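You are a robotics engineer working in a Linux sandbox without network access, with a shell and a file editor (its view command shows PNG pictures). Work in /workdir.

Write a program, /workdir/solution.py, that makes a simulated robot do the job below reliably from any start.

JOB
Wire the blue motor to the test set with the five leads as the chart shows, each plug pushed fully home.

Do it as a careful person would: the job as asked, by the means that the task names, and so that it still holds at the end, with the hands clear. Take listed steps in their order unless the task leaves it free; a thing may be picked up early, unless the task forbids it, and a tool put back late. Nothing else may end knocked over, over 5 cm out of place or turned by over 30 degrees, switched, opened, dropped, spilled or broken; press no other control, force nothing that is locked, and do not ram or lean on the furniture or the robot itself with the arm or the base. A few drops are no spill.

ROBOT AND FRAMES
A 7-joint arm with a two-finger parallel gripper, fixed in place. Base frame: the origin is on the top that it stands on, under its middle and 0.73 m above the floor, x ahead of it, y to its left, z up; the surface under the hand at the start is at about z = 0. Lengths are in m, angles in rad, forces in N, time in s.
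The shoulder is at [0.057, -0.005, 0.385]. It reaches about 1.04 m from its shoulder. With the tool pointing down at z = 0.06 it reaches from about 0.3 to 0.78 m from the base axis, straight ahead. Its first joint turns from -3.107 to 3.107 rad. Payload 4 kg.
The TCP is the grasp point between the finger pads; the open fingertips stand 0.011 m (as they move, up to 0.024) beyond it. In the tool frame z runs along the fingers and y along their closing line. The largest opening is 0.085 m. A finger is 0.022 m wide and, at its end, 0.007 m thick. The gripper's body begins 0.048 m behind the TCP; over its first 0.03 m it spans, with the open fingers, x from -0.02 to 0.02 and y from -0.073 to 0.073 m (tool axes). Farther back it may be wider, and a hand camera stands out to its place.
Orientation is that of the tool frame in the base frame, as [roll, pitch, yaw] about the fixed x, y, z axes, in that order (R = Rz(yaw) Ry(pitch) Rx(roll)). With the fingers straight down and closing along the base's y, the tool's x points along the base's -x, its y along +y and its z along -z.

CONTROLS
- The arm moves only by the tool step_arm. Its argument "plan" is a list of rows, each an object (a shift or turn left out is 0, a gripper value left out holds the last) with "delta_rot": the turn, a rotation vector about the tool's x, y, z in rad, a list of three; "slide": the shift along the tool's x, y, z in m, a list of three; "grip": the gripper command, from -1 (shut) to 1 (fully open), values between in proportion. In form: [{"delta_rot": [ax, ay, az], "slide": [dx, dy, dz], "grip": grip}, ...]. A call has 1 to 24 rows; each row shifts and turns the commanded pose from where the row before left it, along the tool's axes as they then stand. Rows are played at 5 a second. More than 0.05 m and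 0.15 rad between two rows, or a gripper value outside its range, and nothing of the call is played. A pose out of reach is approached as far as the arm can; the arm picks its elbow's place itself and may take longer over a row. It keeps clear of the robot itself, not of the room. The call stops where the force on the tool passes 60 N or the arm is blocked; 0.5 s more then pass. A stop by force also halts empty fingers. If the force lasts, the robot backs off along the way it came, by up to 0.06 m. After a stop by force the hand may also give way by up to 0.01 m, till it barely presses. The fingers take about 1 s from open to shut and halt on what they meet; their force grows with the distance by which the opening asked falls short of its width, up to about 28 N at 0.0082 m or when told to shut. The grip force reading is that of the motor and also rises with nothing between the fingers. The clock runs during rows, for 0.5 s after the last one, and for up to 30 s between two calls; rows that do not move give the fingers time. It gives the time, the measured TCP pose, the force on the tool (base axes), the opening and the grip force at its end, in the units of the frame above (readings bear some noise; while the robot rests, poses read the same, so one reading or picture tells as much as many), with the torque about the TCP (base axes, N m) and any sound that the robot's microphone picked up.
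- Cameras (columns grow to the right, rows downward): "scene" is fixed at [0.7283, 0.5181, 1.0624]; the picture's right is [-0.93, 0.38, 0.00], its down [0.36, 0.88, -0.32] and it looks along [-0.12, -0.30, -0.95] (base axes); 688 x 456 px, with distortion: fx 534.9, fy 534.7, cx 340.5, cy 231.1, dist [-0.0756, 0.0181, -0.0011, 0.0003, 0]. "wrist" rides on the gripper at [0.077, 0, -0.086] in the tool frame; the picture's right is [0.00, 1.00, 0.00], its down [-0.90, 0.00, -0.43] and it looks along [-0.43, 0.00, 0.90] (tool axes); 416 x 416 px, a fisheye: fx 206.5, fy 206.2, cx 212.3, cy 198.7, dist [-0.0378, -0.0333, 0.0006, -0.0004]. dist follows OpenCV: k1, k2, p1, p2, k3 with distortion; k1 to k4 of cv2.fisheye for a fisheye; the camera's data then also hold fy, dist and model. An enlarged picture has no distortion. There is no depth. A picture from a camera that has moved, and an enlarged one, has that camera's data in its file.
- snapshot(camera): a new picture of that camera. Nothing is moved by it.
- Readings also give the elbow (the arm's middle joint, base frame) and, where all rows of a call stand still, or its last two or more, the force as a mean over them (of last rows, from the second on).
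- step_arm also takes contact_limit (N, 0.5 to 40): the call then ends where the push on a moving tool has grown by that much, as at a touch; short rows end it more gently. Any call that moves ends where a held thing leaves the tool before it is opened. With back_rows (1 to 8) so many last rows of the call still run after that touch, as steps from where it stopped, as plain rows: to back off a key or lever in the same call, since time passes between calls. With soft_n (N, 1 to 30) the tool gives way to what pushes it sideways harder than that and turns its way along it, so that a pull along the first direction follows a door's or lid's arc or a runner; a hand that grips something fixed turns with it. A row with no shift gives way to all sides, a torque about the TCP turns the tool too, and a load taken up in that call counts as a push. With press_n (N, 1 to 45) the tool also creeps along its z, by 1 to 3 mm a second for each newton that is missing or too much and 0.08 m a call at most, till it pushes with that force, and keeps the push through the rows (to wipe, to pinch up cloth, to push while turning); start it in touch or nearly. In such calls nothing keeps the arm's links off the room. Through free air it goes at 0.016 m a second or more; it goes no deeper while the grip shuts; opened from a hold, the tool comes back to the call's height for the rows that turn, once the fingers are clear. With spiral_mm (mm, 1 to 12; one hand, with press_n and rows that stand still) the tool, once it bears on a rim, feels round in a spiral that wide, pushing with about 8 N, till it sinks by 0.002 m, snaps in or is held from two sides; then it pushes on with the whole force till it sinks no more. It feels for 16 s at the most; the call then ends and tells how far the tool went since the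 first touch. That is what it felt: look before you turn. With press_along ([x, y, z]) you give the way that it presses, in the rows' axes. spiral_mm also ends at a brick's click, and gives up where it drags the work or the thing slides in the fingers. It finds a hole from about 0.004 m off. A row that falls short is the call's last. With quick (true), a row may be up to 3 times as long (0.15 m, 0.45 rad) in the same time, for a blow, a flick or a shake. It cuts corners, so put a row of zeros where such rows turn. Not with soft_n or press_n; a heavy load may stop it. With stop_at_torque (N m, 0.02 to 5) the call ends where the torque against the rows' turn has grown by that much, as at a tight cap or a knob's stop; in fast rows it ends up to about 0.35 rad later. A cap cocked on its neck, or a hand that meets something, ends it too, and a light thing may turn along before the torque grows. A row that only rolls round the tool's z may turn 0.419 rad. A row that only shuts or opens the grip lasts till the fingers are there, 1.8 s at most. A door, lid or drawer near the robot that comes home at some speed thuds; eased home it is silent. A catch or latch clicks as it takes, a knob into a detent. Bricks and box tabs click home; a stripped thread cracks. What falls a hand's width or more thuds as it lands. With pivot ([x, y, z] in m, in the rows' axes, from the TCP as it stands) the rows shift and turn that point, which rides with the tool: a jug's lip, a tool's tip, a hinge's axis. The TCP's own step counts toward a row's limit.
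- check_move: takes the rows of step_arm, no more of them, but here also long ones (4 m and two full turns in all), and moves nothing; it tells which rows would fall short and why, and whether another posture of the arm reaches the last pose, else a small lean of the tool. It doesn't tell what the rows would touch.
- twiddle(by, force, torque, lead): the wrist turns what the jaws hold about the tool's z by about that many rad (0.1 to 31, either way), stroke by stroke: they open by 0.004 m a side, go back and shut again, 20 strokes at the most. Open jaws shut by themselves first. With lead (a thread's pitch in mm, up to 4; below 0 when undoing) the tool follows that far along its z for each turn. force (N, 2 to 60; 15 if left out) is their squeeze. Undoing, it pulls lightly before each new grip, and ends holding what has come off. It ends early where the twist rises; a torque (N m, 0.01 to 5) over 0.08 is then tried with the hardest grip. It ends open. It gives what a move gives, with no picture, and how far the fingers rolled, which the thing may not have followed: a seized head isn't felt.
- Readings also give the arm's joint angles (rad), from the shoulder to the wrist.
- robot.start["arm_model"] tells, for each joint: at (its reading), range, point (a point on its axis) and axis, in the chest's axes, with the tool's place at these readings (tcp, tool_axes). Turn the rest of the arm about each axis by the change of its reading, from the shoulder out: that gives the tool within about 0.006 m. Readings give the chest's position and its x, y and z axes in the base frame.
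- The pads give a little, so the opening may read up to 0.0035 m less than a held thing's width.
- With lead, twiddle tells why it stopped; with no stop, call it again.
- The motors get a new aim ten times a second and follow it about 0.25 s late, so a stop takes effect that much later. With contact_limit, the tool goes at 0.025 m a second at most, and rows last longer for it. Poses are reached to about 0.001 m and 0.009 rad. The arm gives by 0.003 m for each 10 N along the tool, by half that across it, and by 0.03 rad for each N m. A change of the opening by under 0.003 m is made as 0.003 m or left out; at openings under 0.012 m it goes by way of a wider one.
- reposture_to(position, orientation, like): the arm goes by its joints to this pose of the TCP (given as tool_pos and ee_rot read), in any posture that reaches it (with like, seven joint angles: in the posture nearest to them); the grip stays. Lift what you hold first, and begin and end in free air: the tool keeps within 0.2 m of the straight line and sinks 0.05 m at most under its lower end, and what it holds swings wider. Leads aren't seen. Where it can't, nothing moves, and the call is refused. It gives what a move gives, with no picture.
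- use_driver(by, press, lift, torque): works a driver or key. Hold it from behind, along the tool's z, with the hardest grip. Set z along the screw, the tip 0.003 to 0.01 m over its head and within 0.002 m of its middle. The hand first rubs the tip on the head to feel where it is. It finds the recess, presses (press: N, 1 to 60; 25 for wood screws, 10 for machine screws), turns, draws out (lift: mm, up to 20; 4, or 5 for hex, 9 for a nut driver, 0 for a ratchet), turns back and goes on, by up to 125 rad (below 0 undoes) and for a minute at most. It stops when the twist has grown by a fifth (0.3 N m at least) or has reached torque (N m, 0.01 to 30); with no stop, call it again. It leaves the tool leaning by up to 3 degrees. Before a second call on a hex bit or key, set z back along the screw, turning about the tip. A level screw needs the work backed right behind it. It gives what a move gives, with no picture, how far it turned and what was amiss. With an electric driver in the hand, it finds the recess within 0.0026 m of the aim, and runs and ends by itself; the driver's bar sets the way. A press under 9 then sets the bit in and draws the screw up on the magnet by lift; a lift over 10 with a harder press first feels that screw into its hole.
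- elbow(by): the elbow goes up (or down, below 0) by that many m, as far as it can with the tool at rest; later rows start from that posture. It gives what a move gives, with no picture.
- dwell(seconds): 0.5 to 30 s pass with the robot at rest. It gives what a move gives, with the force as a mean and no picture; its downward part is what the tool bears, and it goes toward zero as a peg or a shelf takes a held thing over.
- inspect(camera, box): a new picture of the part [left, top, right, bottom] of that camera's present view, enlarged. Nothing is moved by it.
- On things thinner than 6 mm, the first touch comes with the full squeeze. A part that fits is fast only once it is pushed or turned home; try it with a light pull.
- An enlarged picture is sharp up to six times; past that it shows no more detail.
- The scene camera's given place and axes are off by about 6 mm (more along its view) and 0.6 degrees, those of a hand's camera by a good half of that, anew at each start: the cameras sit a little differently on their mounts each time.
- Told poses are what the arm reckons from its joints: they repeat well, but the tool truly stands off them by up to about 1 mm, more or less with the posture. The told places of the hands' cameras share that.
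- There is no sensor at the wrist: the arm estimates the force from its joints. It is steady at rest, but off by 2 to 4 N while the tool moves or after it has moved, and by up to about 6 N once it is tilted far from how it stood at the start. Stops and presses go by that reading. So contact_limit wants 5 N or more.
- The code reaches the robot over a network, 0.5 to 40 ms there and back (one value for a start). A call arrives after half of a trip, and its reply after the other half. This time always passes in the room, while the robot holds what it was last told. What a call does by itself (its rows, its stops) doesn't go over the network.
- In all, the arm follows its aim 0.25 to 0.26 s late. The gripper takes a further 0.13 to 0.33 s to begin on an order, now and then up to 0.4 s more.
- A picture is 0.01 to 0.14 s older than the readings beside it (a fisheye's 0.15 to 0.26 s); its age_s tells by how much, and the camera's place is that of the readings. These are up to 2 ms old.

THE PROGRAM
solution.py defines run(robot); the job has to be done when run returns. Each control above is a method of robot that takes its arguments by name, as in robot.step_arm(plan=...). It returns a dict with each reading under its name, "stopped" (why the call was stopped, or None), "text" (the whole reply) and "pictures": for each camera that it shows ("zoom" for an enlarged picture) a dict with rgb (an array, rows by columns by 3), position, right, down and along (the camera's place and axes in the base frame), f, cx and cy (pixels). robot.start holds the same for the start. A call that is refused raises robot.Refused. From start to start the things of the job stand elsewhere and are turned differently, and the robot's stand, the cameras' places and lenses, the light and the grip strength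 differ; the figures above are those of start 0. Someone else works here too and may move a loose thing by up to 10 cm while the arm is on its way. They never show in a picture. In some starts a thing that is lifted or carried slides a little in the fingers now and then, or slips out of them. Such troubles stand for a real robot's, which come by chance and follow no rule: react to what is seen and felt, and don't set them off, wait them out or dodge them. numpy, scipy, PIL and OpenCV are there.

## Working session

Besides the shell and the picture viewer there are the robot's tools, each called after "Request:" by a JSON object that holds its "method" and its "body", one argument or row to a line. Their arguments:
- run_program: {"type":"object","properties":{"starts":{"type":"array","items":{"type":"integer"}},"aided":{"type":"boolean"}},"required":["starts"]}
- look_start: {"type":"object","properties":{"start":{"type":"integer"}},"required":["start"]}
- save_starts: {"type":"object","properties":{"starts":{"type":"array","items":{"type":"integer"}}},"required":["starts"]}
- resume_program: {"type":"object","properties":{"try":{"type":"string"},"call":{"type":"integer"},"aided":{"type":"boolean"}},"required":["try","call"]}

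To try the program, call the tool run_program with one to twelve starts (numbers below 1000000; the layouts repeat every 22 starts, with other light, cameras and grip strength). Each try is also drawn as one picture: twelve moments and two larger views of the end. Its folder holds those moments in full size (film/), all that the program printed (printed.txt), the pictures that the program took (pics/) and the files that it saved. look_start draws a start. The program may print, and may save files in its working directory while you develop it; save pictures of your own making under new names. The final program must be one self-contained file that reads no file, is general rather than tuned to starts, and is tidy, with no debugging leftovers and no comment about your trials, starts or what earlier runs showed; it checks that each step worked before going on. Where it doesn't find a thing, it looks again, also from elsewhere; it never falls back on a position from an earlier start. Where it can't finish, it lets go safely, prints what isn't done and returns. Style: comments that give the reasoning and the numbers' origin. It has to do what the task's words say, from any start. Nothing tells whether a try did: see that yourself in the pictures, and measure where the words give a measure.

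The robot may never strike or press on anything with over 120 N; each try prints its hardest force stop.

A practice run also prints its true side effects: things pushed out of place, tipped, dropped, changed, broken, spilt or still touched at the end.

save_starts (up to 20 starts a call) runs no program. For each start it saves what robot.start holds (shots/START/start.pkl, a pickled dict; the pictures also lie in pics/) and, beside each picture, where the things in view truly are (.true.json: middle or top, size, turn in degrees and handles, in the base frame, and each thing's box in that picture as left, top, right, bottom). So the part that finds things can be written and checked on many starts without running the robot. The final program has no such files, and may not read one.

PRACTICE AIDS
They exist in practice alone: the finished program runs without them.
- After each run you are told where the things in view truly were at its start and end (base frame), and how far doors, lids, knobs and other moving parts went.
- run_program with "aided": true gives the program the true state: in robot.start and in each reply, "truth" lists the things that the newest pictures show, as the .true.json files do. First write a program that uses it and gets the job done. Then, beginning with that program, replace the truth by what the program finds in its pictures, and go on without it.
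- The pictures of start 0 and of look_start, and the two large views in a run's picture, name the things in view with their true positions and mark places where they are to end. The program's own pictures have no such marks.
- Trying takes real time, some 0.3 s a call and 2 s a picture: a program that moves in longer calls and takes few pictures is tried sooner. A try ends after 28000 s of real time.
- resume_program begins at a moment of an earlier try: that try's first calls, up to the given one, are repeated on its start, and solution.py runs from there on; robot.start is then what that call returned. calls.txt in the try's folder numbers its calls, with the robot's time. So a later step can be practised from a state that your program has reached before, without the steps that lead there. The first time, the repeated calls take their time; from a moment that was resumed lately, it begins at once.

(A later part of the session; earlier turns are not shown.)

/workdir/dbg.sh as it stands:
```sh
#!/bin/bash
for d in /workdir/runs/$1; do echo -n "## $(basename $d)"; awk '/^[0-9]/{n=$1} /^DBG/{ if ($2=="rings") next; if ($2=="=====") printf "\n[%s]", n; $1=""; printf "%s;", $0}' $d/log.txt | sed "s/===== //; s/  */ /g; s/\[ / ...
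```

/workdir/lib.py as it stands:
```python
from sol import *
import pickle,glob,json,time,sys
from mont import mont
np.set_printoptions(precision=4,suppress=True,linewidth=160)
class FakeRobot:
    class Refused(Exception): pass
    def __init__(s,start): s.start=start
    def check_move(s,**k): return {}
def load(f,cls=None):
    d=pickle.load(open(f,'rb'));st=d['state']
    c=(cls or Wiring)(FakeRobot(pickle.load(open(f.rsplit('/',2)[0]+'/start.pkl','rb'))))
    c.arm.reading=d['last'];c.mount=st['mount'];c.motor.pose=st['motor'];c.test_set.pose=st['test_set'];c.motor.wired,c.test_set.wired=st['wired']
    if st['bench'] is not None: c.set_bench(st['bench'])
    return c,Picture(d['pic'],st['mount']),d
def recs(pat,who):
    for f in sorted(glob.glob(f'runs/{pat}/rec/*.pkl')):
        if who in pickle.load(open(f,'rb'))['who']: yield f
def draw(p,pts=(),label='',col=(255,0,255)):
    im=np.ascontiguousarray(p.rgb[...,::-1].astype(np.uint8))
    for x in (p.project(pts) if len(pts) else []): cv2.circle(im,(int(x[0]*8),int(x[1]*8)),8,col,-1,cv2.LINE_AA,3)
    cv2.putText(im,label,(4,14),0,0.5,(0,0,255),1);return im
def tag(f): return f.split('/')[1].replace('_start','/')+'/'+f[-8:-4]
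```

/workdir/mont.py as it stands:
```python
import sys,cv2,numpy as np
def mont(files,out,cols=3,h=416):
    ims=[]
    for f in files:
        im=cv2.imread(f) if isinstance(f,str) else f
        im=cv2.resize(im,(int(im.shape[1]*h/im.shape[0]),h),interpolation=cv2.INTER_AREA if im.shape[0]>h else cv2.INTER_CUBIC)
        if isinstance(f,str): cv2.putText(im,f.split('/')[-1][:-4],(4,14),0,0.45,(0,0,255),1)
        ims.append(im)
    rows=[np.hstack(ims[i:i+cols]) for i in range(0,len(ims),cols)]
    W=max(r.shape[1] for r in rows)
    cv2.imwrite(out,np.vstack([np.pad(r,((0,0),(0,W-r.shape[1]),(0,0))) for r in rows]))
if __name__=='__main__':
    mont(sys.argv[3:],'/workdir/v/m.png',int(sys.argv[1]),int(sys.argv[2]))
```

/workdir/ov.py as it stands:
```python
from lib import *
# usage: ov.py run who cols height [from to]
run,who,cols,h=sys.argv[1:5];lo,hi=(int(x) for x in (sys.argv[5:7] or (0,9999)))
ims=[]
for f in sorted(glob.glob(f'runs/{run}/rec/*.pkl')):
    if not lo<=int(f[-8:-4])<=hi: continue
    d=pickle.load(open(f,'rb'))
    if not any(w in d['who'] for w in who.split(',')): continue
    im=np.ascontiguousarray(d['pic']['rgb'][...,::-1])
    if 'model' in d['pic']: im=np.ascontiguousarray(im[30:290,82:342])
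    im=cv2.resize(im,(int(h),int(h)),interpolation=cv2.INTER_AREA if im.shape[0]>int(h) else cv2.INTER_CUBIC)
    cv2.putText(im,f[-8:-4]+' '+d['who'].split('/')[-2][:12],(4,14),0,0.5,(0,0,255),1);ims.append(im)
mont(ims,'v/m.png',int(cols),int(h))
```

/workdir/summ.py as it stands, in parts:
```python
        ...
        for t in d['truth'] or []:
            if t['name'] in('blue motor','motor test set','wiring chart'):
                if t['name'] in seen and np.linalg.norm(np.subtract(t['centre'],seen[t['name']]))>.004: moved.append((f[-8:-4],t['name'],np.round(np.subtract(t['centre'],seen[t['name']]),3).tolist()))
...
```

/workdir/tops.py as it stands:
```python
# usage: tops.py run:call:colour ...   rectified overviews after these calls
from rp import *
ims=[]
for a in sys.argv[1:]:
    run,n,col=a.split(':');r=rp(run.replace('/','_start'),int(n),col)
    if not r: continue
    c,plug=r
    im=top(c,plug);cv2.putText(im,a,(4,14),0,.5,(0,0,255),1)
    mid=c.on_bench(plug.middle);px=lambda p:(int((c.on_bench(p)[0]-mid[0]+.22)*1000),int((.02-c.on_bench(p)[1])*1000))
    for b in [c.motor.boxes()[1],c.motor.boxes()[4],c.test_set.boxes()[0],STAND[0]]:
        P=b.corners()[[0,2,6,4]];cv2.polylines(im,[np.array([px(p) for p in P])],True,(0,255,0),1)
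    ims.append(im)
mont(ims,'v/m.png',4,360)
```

View /workdir/v/m.png

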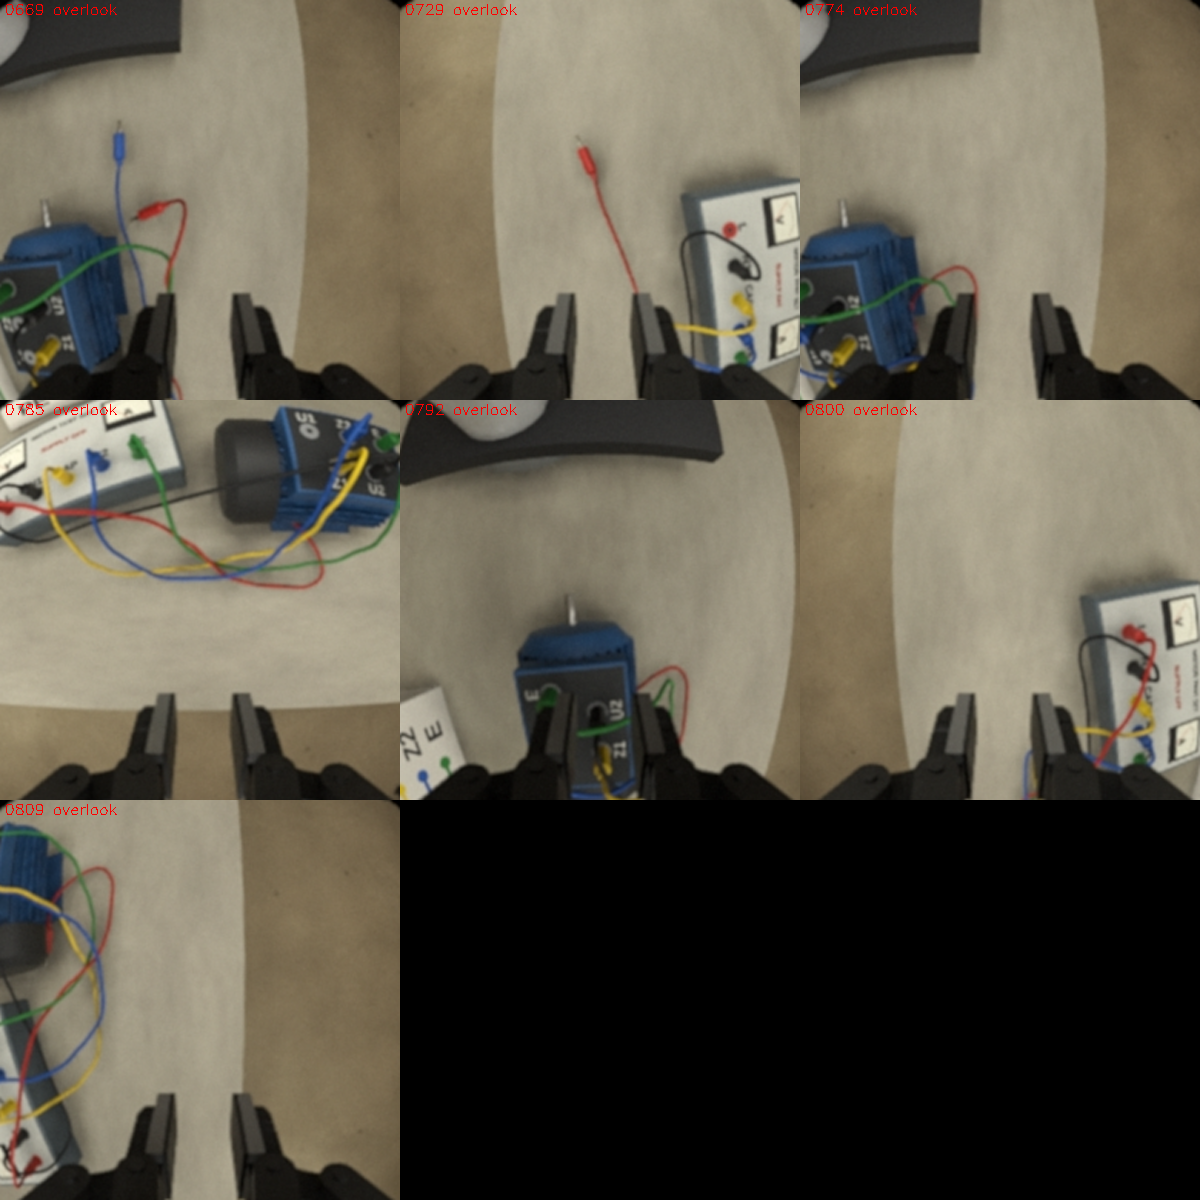

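```bash
cd /workdir; python tops.py 021/33:509:red 021/33:531:red 021/31:83:black 021/31:145:black 021/31:258:black 021/31:305:black 021/31:468:green 021/31:504:green 021/31:537:green 021/31:644:blue 021/31:695:blue 021/30:250:black
```

```text
(no output)
```

View /workdir/v/m.png

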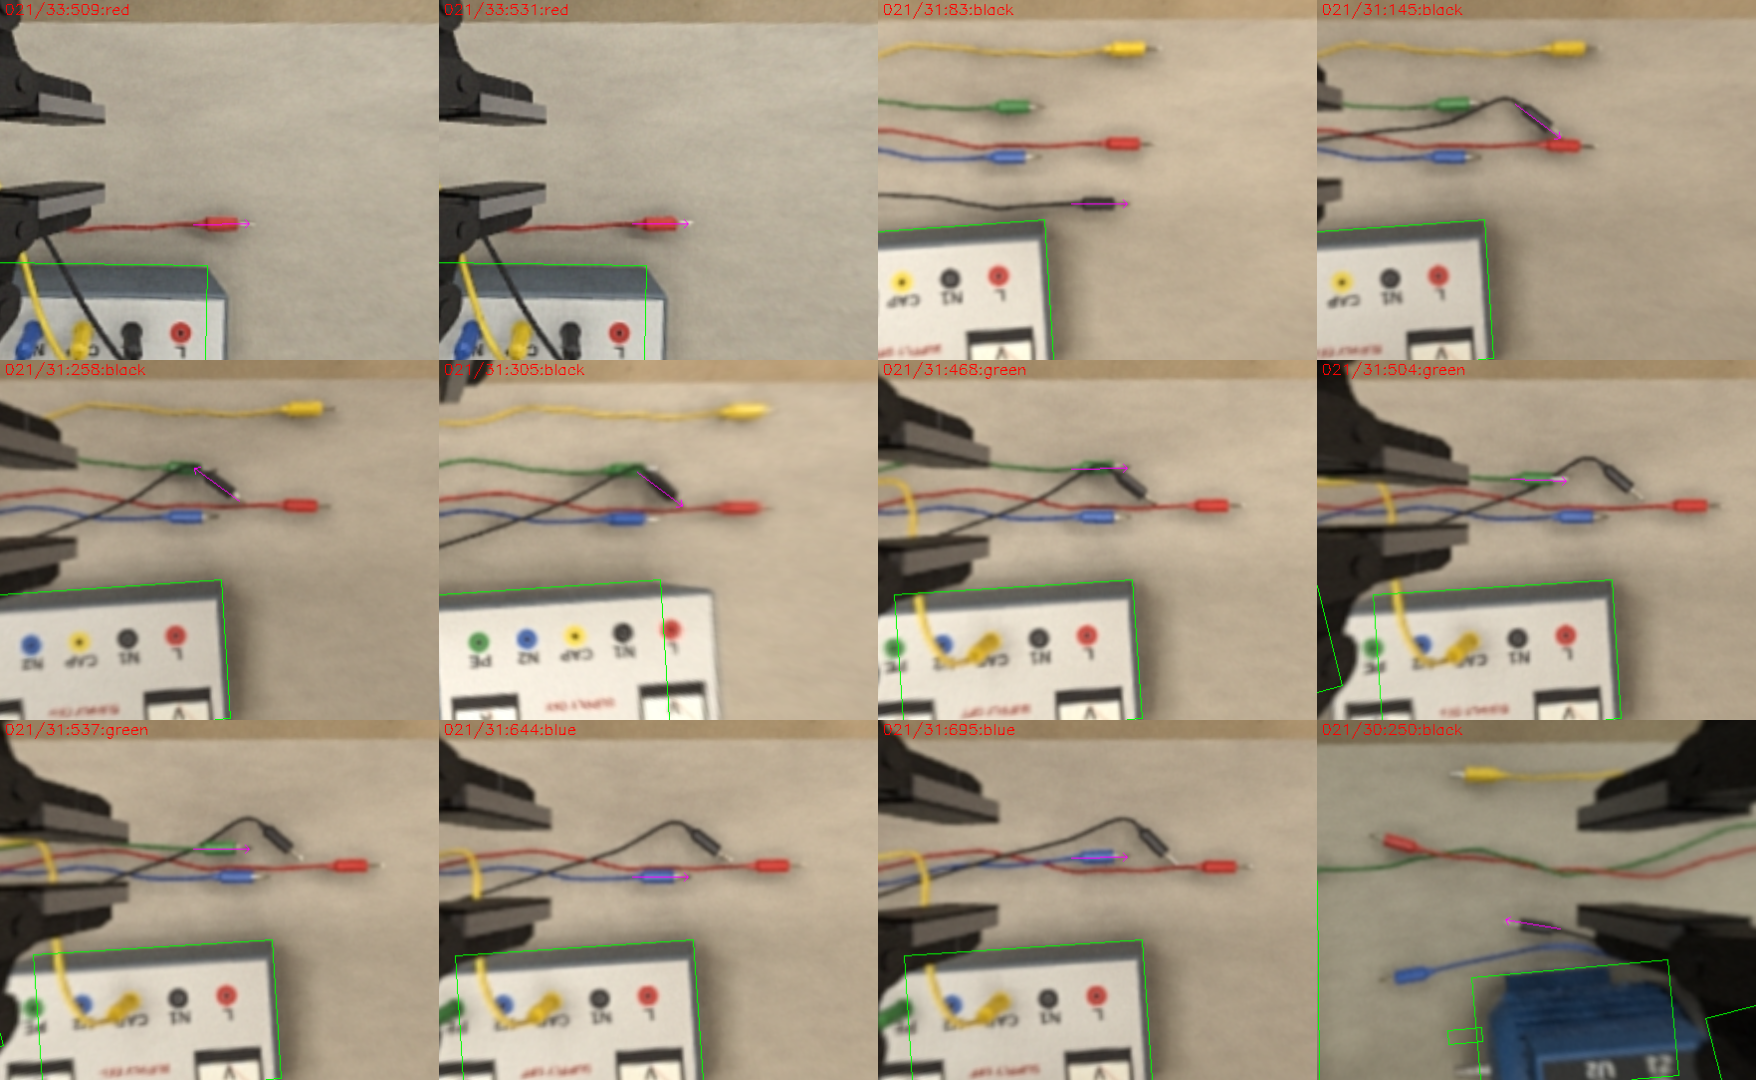

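View /workdir/runs/021_start31/film.png

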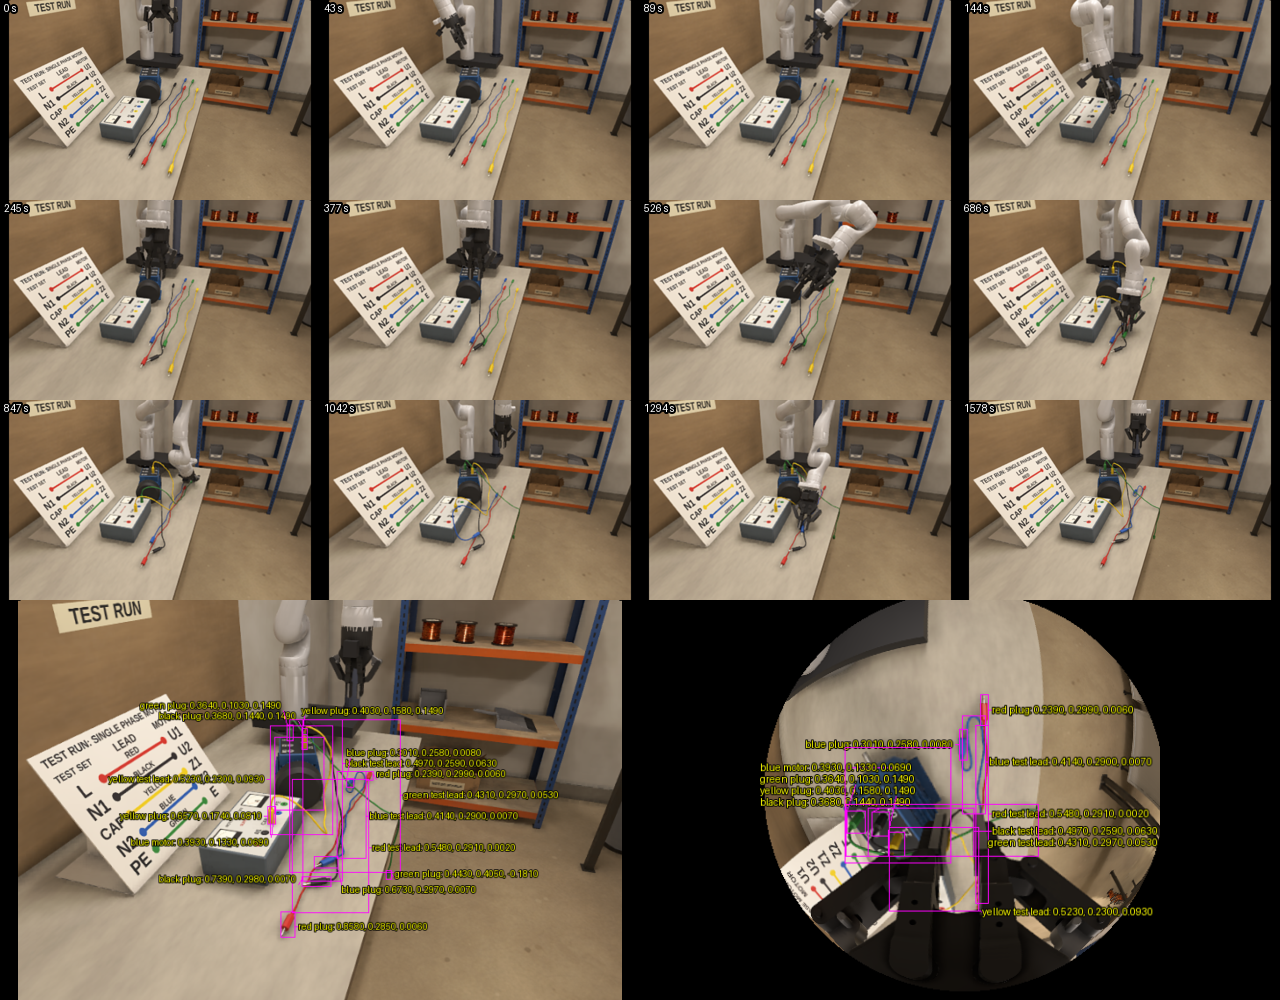

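```bash
cd /workdir; python ov.py 021_start31 held_pose,look_again 5 330 83 384
```

```text
(no output)
```

View /workdir/v/m.png

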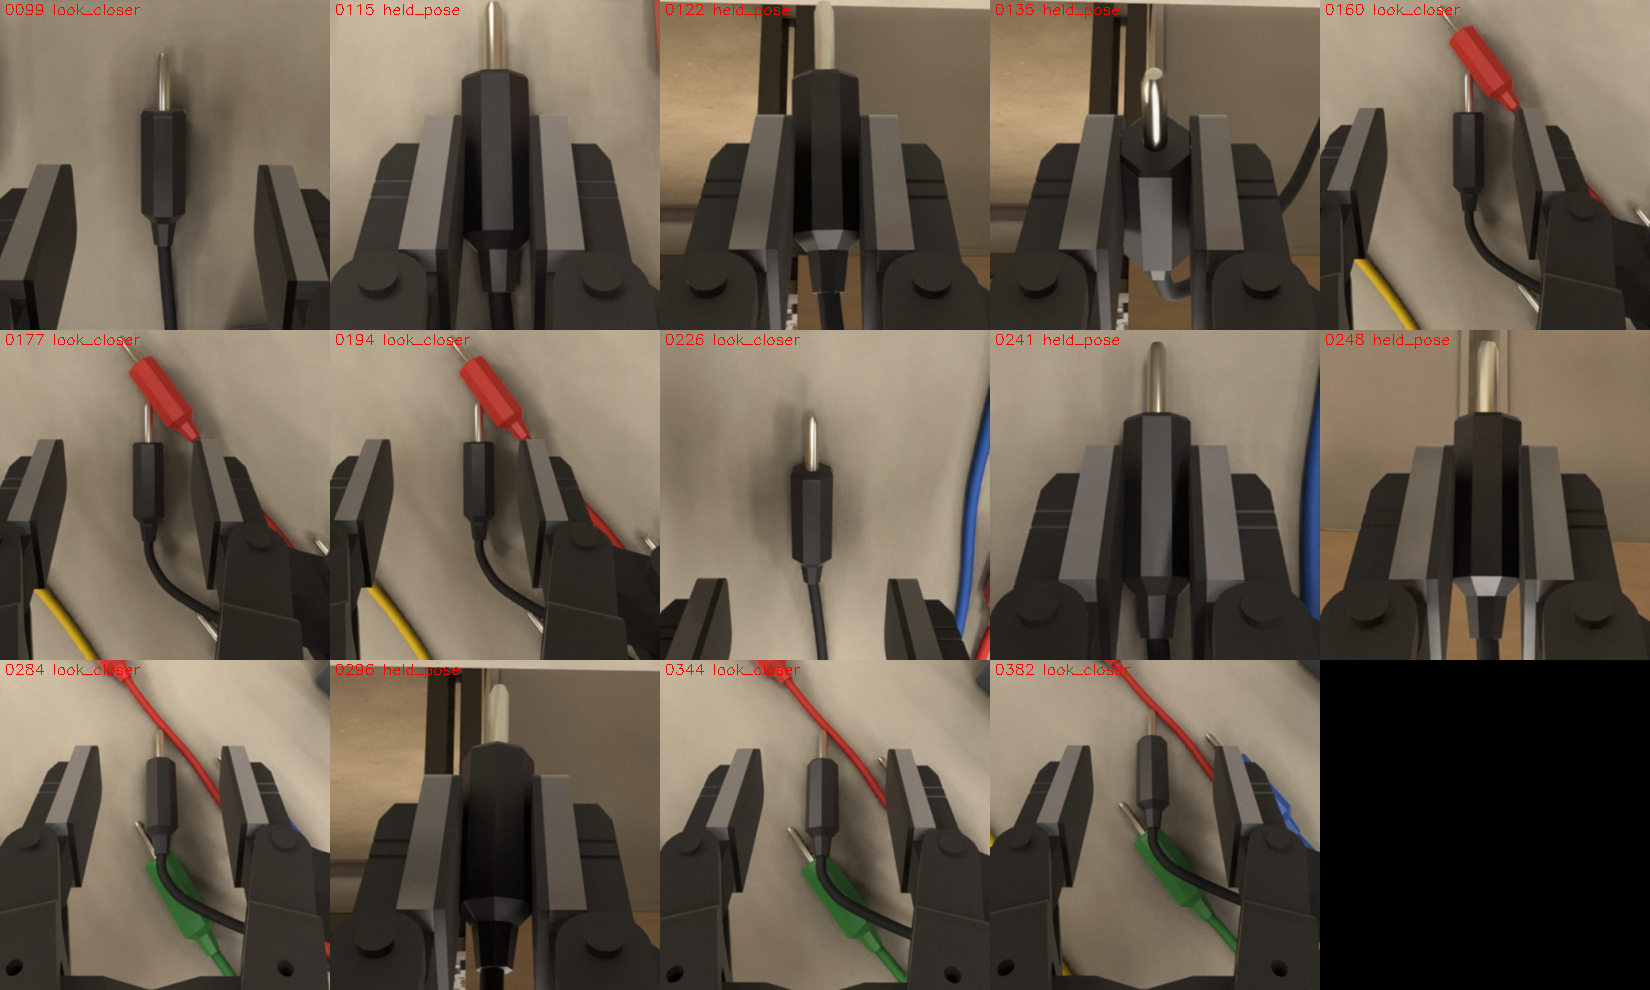

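```bash
cd /workdir; grep -n "pic\|stopped" runs/021_start54/log.txt | tail -14 | cut -c1-260; python - <<'E'
from lib import *
ims=[]
for s,idx in((37,(0,3,6,8,12,16,17,18)),(54,(0,6,7,8))):
    fs=[f for f in sorted(glob.glob(f'runs/021_start{s}/rec/*.pkl')) if int(f[-8:-4])>(80 if s==37 else 80)]
    fs=[f for f in fs if pickle.load(open(f,'rb'))['who']=='']
    print(len(fs))
    for f in [fs[i] for i in (1,4,9,13,-2,-1)] if s==37 else [fs[i] for i in (0,1,7,-2,-1)]:
        d=pickle.load(open(f,'rb'));im=np.ascontiguousarray(d['pic']['rgb'][...,::-1]);cv2.putText(im,tag(f),(4,14),0,.5,(0,0,255),1);ims.append(im)
mont(ims,'v/m.png',4,380)
E
```

```text
17:20 pic zoom f 359.4 survey/read_rings/enlarge
24:28 pic zoom f 323.6 survey/read_rings/enlarge
30:35 pic zoom f 353.3 survey/read_rings/enlarge
36:42 pic zoom f 581.8 survey/read_rings/enlarge
43:50 pic zoom f 678.4 survey/read_rings/enlarge
51:59 pic zoom f 659.7 survey/read_rings/enlarge
59:68 pic zoom f 663.9 survey/read_rings/enlarge
68:78 pic wrist f 206.5 measure_edge/snapshot
77:87 pic wrist f 206.5 snapshot
91:97 pic zoom f 1000.1 
96:100 step t 117.4 p [0.3058, 0.1286, 0.0923] F [-3.2, -2.8, -20.2] gap 0.0124 q [0.9, 1.1, -0.3, 1.9, 0.8, 1.2, 1.8] attempt/play ['stopped in row 7: the arm was blocked; the commanded pose is now the measured on']
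98:101 pic zoom f 1000.1 
108:112 pic wrist f 206.5 snapshot
109:113 pic zoom f 883.7 
5Traceback (most recent call last):
  File "<stdin>", line 7, in <module>
IndexError: list index out of range
```

View /workdir/v/m.png

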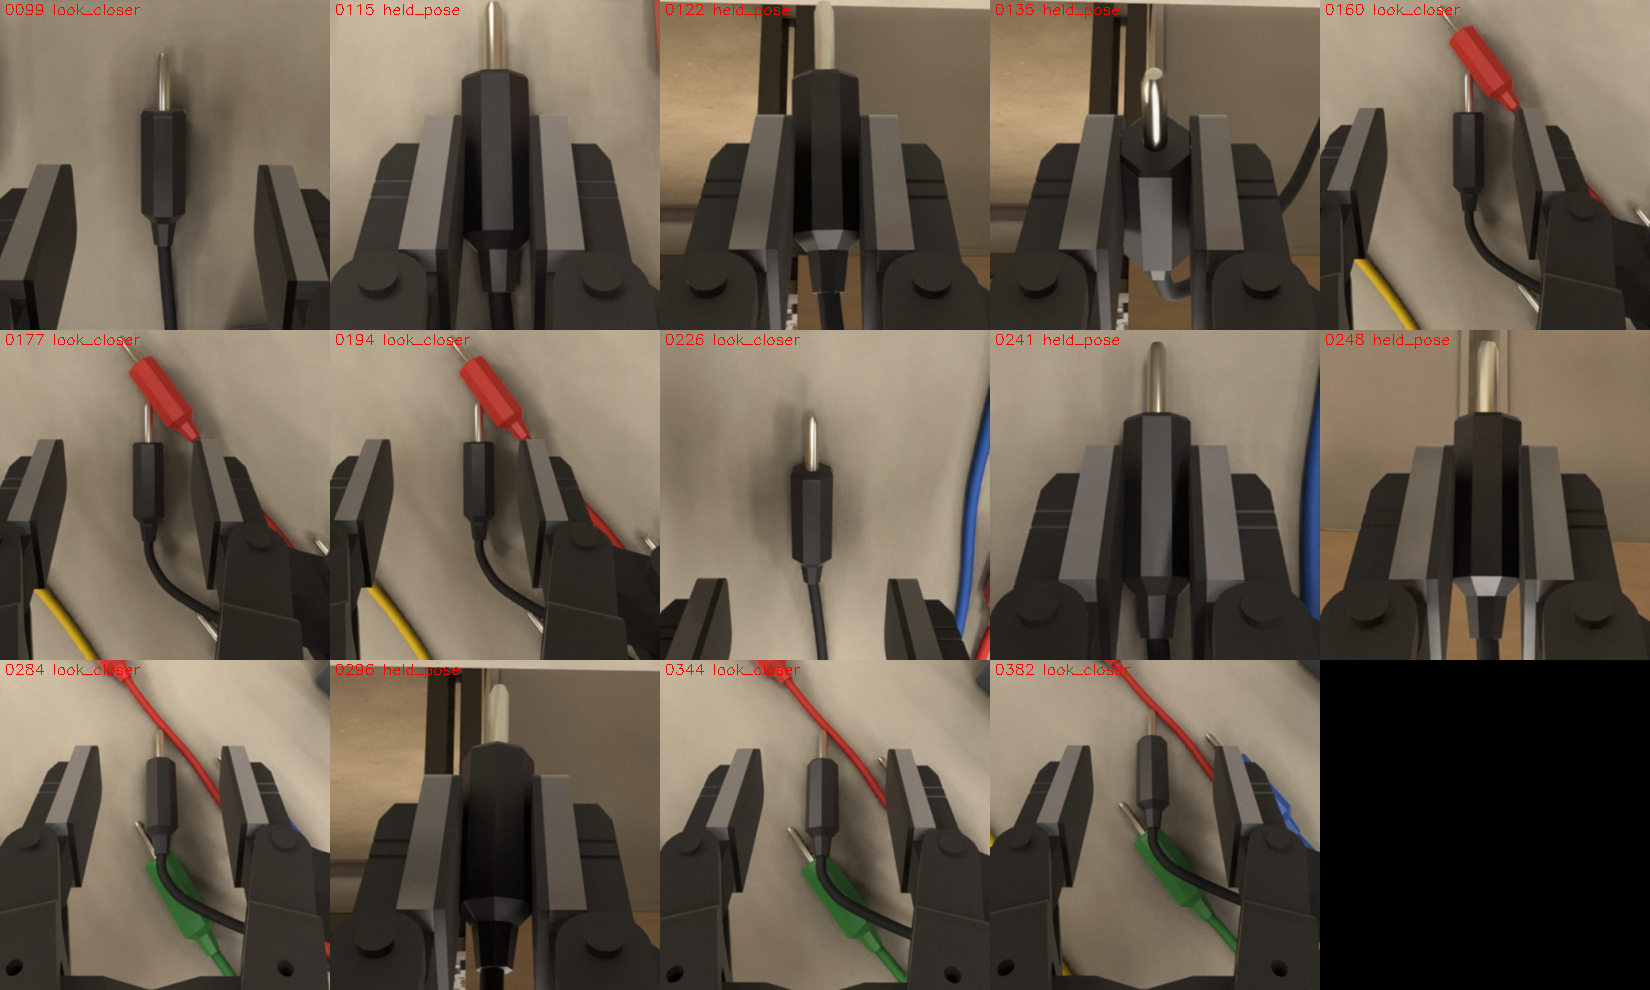

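```bash
cd /workdir; python - <<'E'
from lib import *
ims=[]
for s in(37,54):
    fs=[f for f in sorted(glob.glob(f'runs/021_start{s}/rec/*.pkl')) if int(f[-8:-4])>(80 if s==37 else 80)]
    for f in fs[-7 if s==37 else -5:]:
        d=pickle.load(open(f,'rb'));im=np.ascontiguousarray(d['pic']['rgb'][...,::-1]);cv2.putText(im,tag(f),(4,14),0,.5,(0,0,255),1);ims.append(im)
mont(ims,'v/m.png',4,340)
E
```

```text
(no output)
```

View /workdir/v/m.png

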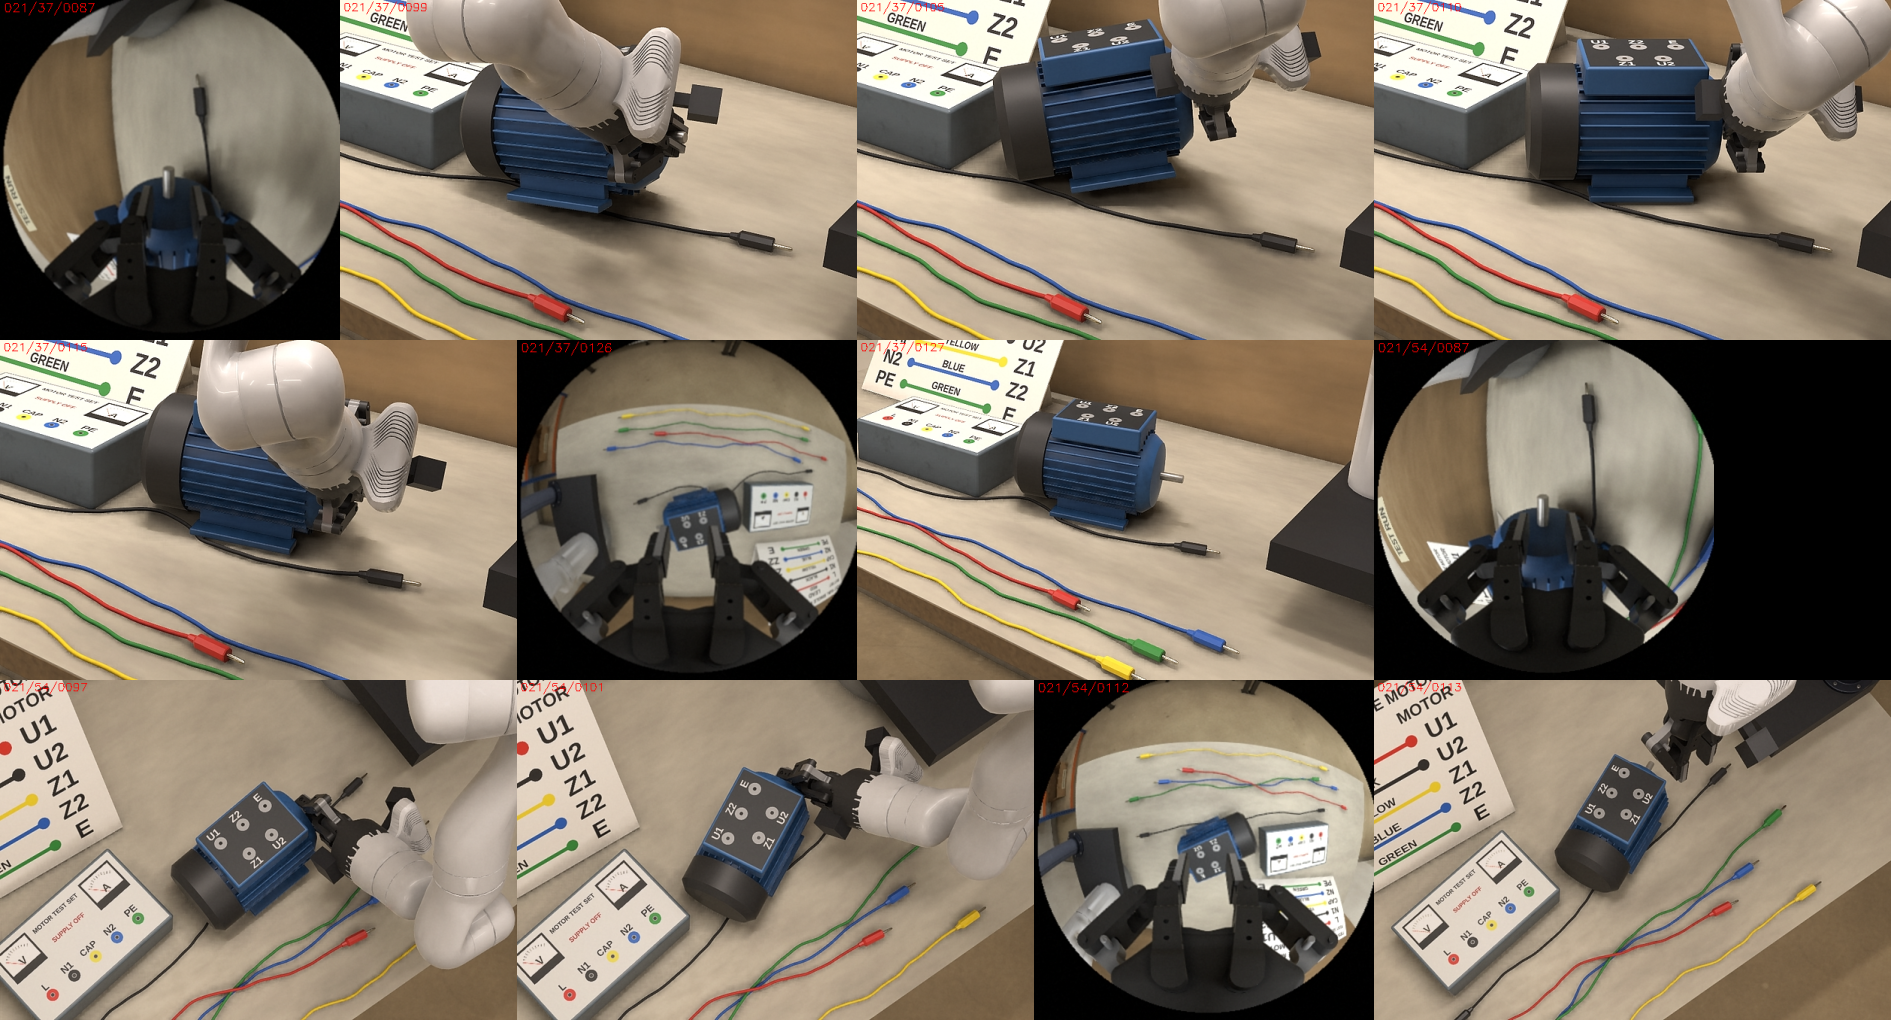

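```bash
cd /workdir; grep -n "stopped\|DBG v" runs/021_start35/log.txt runs/021_start57/log.txt | cut -c1-250; python - <<'E'
from lib import *
ims=[]
for s in(35,57):
    fs=[f for f in sorted(glob.glob(f'runs/021_start{s}/rec/*.pkl')) if int(f[-8:-4])>(70)]
    for f in fs[-4:]:
        d=pickle.load(open(f,'rb'));im=np.ascontiguousarray(d['pic']['rgb'][...,::-1])
        print(tag(f),[(t['centre'],t.get('yaw_deg',t.get('turn'))) for t in d['truth'] if t['name']=='motor test set'])
        if 'model' in d['pic']: im=cv2.resize(im[40:300,82:342],None,fx=2,fy=2)
        cv2.putText(im,tag(f),(4,14),0,.5,(0,0,255),1);ims.append(im)
mont(ims,'v/m.png',4,380)
E
```

```text
runs/021_start35/log.txt:82:DBG v 0.08 True [-1  3 -2]
runs/021_start35/log.txt:84:DBG v 0.065 True [ 1 16 -2]
runs/021_start35/log.txt:86:DBG v 0.05 True [ 14  21 -10]
runs/021_start35/log.txt:87:95 step t 120.9 p [0.7152, 0.1983, 0.0731] F [0.1, 1.8, -2.4] gap 0.0 q [0.6, 1.2, 0.2, 1.0, 0.3, 0.8, 0.9] attempt/play ['stopped in row 5: the arm was blocked (hand on something outside); the commanded']
runs/021_start35/log.txt:88:DBG v 0.035 False [ 0  2 -2]
runs/021_start57/log.txt:83:DBG v 0.08 True [-2  2  0]
runs/021_start57/log.txt:85:DBG v 0.065 True [ 1 16 -2]
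runs/021_start57/log.txt:87:DBG v 0.05 True [11 30 -6]
runs/021_start57/log.txt:88:96 step t 119.0 p [0.6483, 0.2054, 0.0733] F [-0.7, 3.4, -0.9] gap 0.0 q [0.5, 1.2, 0.1, 1.0, 0.2, 1.1, 1.0] attempt/play ['stopped in row 7: the arm was blocked (hand on something outside); the commanded']
runs/021_start57/log.txt:89:DBG v 0.035 False [-1  3 -1]
021/35/0085 []
021/35/0086 []
021/35/0103 []
021/35/0104 []
021/57/0086 []
021/57/0087 []
021/57/0104 []
021/57/0105 []
```

View /workdir/v/m.png

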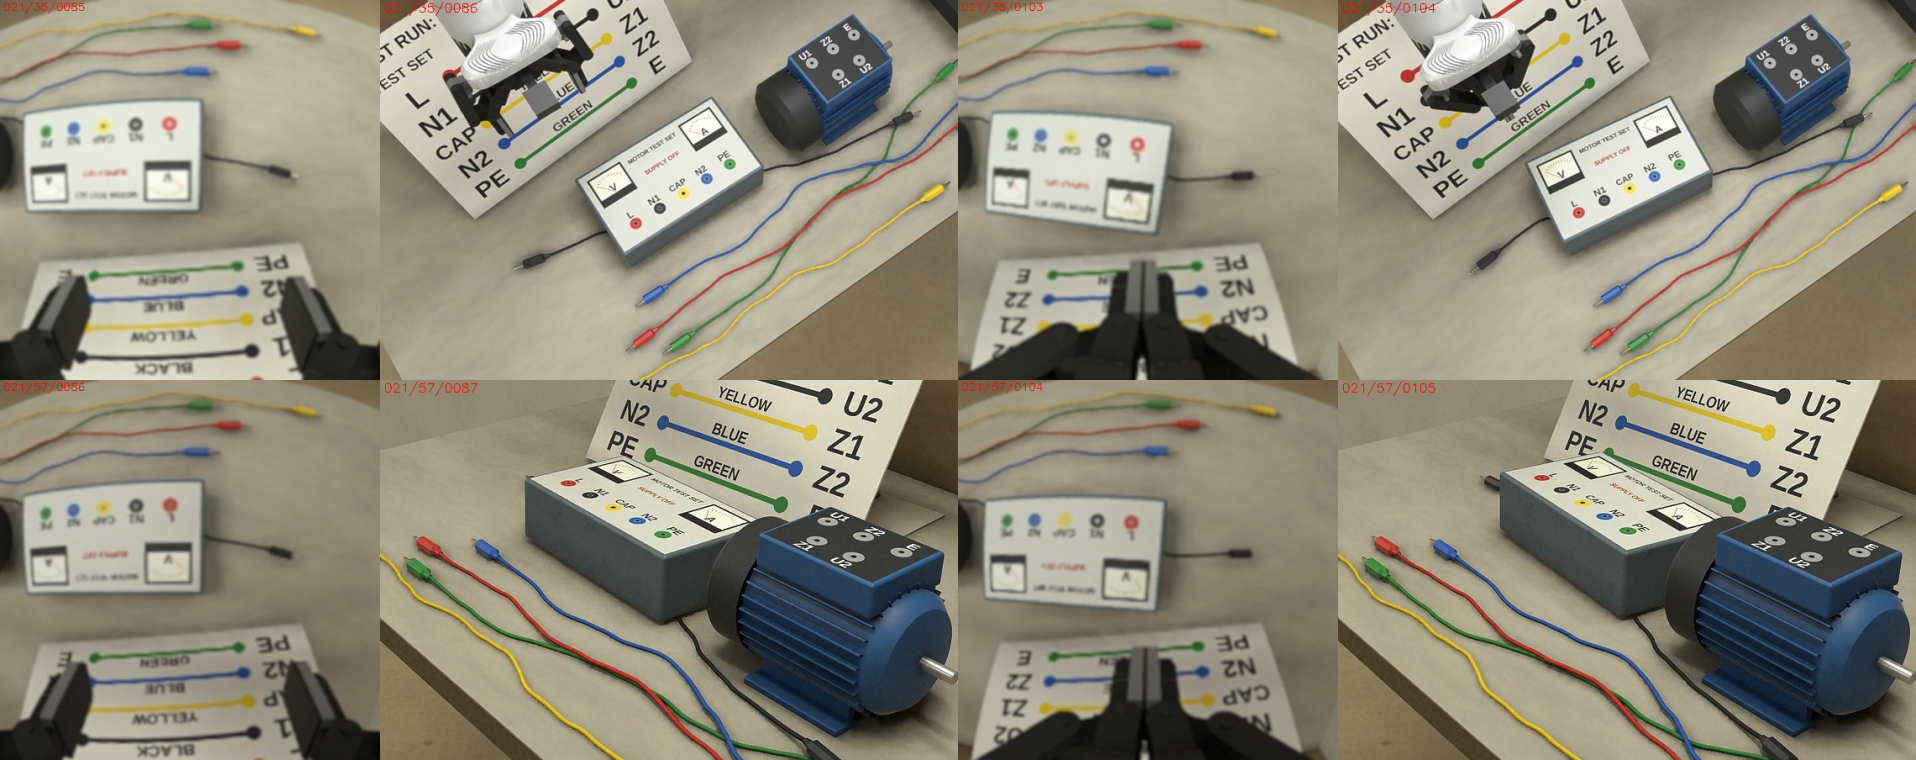

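```bash
cd /workdir; for s in 34 24 36 38; do ./dbg.sh "021_start$s" | grep -v "^\[[0-9]*\] [a-z]* [a-z]*; over [^;]*; push True [^;]*;$" | cut -c1-420; done; cat fake.py
```

```text
## 021_start34
[118] black motor; nogrip [(0,0,41,-25)]; rough [.015,.018,.349,.0,1.0,.004] [[-.39,-.17],[-.39,-.17],[-.42,-.16]];
[161] black motor; nogrip [(1,0,12,0)]; rough [.015,.018,.0,.0,.0,.0] [[-.42,-.16],[-.42,-.16],[-.48,-.15]];
[415] blue set; nogrip [(1,0,75,-16)]; rough [.015,.018,.349,-.209,.0,.0] [[.12,-.14],[.12,-.14],[.11,-.15]]; slip .8; over [-.3 .2 1.4]; push True -11.4;
[467] blue motor; nogrip [(1,0,29,4)]; rough [.015,.018,.0,.0,.0,.0] [[-.49,-.19],[-.49,-.19],[-.51,-.16]]; slip -1.1; !! the arm stopped: its elbow is at the wall;
[705] END 10 t 102.4 real 1367;

## 021_start24
[80] black set; over [.7 -0. -.4]; spiral .0002; push True -5.7;
[121] black motor; nogrip [(1,0,23,-7)]; rough [.015,.018,.0,.0,.0,.0] [[-.45,-.17],[-.45,-.17],[-.45,-.07]];
[188] yellow set; over [-.1 -.8 -.3]; spiral .0; push True -5.3;
[357] blue set; nogrip [(0,0,60,-5)]; rough [.008,.018,.349,.0,.0,.0] [[.06,-.13],[.06,-.13],[.07,-.11]]; slip 1.4; over [.4 -.5 1. ]; push True -1.7;
[453] red set; nogrip [(1,0,1000,-8)]; rough [.015,.018,.349,.0,.0,.0] [[.14,-.16],[.14,-.16],[.12,-.15]]; slip -.3; over [-.5 -.4 0. ]; push True -11.2;
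[603] END 10 t 832.0 real 1251;

## 021_start36
[79] black set; nogrip [(1,0,53,0)]; rough [.015,.018,.349,.0,.0,.0] [[.2,-.18],[.2,-.18],[.19,-.15]]; slip -.3; !! the arm stopped: stopped in row 5: the held thing left the tool;
[147] black motor; nogrip [(1,0,14,-30)]; rough [.015,.018,.0,.0,.0,.0] [[-.46,-.16],[-.46,-.16],[-.44,-.07]]; !! the fingers landed on something;
[325] green set; over [1. .1 -.4]; push False -5.8; circle False -7.0 [-8.8,-5.9,24.0]; circle False -7.4 [-1.5,-6.6,27.5]; circle True -16.9 [-1.3,-6.0,33.2];
[469] blue motor; nogrip [(1,0,27,4)]; rough [.023,.018,.838,.0,.0,.0] [[-.54,-.13],[-.54,-.13],[-.54,-.11]]; slip -.2; over [-.5 .2 .5]; push True -1.4;
[673] END 10 t 961.3 real 1271;

## 021_start38
[79] black set; nogrip [(1,0,24,-19)]; rough [.015,.018,.349,.0,.0,.0] [[.15,-.17],[.15,-.17],[.12,-.11]]; slip 1.5; over [1.6 .1 1.3]; push True -17.7;
[121] black motor; nogrip [(1,0,27,-13)]; rough [.015,.018,.0,.0,.0,.0] [[-.46,-.17],[-.46,-.17],[-.49,-.12]];
[200] yellow set; over [-.6 -.5 .1]; spiral -.0012; push False -15.0; over [-1.2 -.5 5.1]; !! the plug has slid in the fingers;
[259] yellow set; noroute [(1,0,25,85)]; rough [.015,.018,.611,.209,.0,.0] [[.18,-.11],[.18,-.11],[.16,-.11]]; slip 6.4; !! the fingers didnt get the lead alone;
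[298] yellow set; over [3.8 .1 .4]; spiral -.0021; push False -5.2; circle False -6.5 [-8.2,.5,25.0]; circle False -7.9 [-1.0,.9,27.9]; circle False -18.2 [-12.5,3.5,32.9]; over [.4 -.4 1.1]; push False -13.4; circle False -13.7 [-8.0,1.9,25.5]; circle False -13.7 [-9.1,1.5,29.0]; circle False -13.7 [-11.1,.8,34.1]; over [3.6 -.6 8.2]; push False -21.0; !! the plug doesnt go home;
[378] yellow set; noroute [(1,0,16,63)]; rough [.015,.018,.349,.209,.0,.0] [[.18,-.13],[.18,-.13],[.15,-.11]]; slip 4.8; slip 1.6; over [8.3 -.3 1.8]; !! the plug has slid in the fingers;
[474] yellow set; nogrip [(1,0,4,-18)]; rough [.015,.018,.349,.0,.0,.0] [[.1,-.09],[.1,-.09],[.14,-.11]]; slip -.6; over [-.2 .1 -.4]; push True -14.3;
[611] blue set; nogrip [(0,0,122,15)]; rough [.015,.018,.0,.0,.0,.004] [[.07,-.15],[.07,-.15],[.07,-.13]]; slip 1.5; over [-.7 -.1 1.7]; push True -15.6;
[712] red set; over [-.8 0. .3]; spiral .0011; push True -7.9;
[863] END 10 t 1275.6 real 1886;

"""Development only: a kinematic stand-in for the robot."""
from rp import *
class Kin:
    class Refused(Exception): pass
    def __init__(s,start,last):
        s.start=start;s.m=ArmModel(start);s.q=np.array([last['joint angles']]);s.gap=last['finger_gap'];s.held=.013;s.n=0
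        s.pose=frame(*[p[0] for p in s.m.forward(s.q)[:2]])
    def read(s):
        s.n+=1
        return {'tool_pos':s.pose[:3,3].tolist(),'ee_rot':Rotation.from_matrix(s.pose[:3,:3]).as_euler('xyz').tolist(),'joint angles':s.q[0].tolist(),'finger_gap':s.gap,'contact_force':[0,0,0],'wrist_torque':[0,0,0],'stopped':None,'text':'','time_s':0}
    def step_arm(s,plan,**k):
        assert 1<=len(plan)<=24
        for r in plan:
            assert np.linalg.norm(r.get('slide',[0]))<=.05 and np.linalg.norm(r.get('delta_rot',[0]))<=.15
            s.pose=s.pose@frame(r.get('slide',(0,0,0)),turn(r.get('delta_rot',(0,0,0))));s.q=s.m.solve(s.q,s.pose,5)[0]
            if 'grip' in r: s.gap=(r['grip']+1)/2*FULL_GAP or s.held
        return s.read()
    def reposture_to(s,position,orientation,like):
        s.q=np.array([like]);s.pose=frame(position,Rotation.from_euler('xyz',orientation).as_matrix());return s.read()
    def dwell(s,**k): return s.read()
    def elbow(s,**k): return s.read()
    def check_move(s,**k): return {}
    def inspect(s,**k): pass
def kin(c):
    c.robot=c.arm.robot=Kin(c.robot.start,c.arm.reading);c.arm.reading=c.robot.read()
    c.look_again=lambda plug,grip:(c.arm.move([shifted(grip.pose(plug.pose),UP*HOVER)]),plug)[1];c.snapshot=lambda:None
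    return c
def finds(run):
    """call numbers before each find_plug"""
    r=[];prev=''
    for f in sorted(glob.glob(f'runs/{run}/rec/*.pkl')):
        who=pickle.load(open(f,'rb'))['who']
        if 'overlook' in who and 'overlook' not in prev: r.append(int(f[-8:-4])-1)
        prev=who
    return r
```

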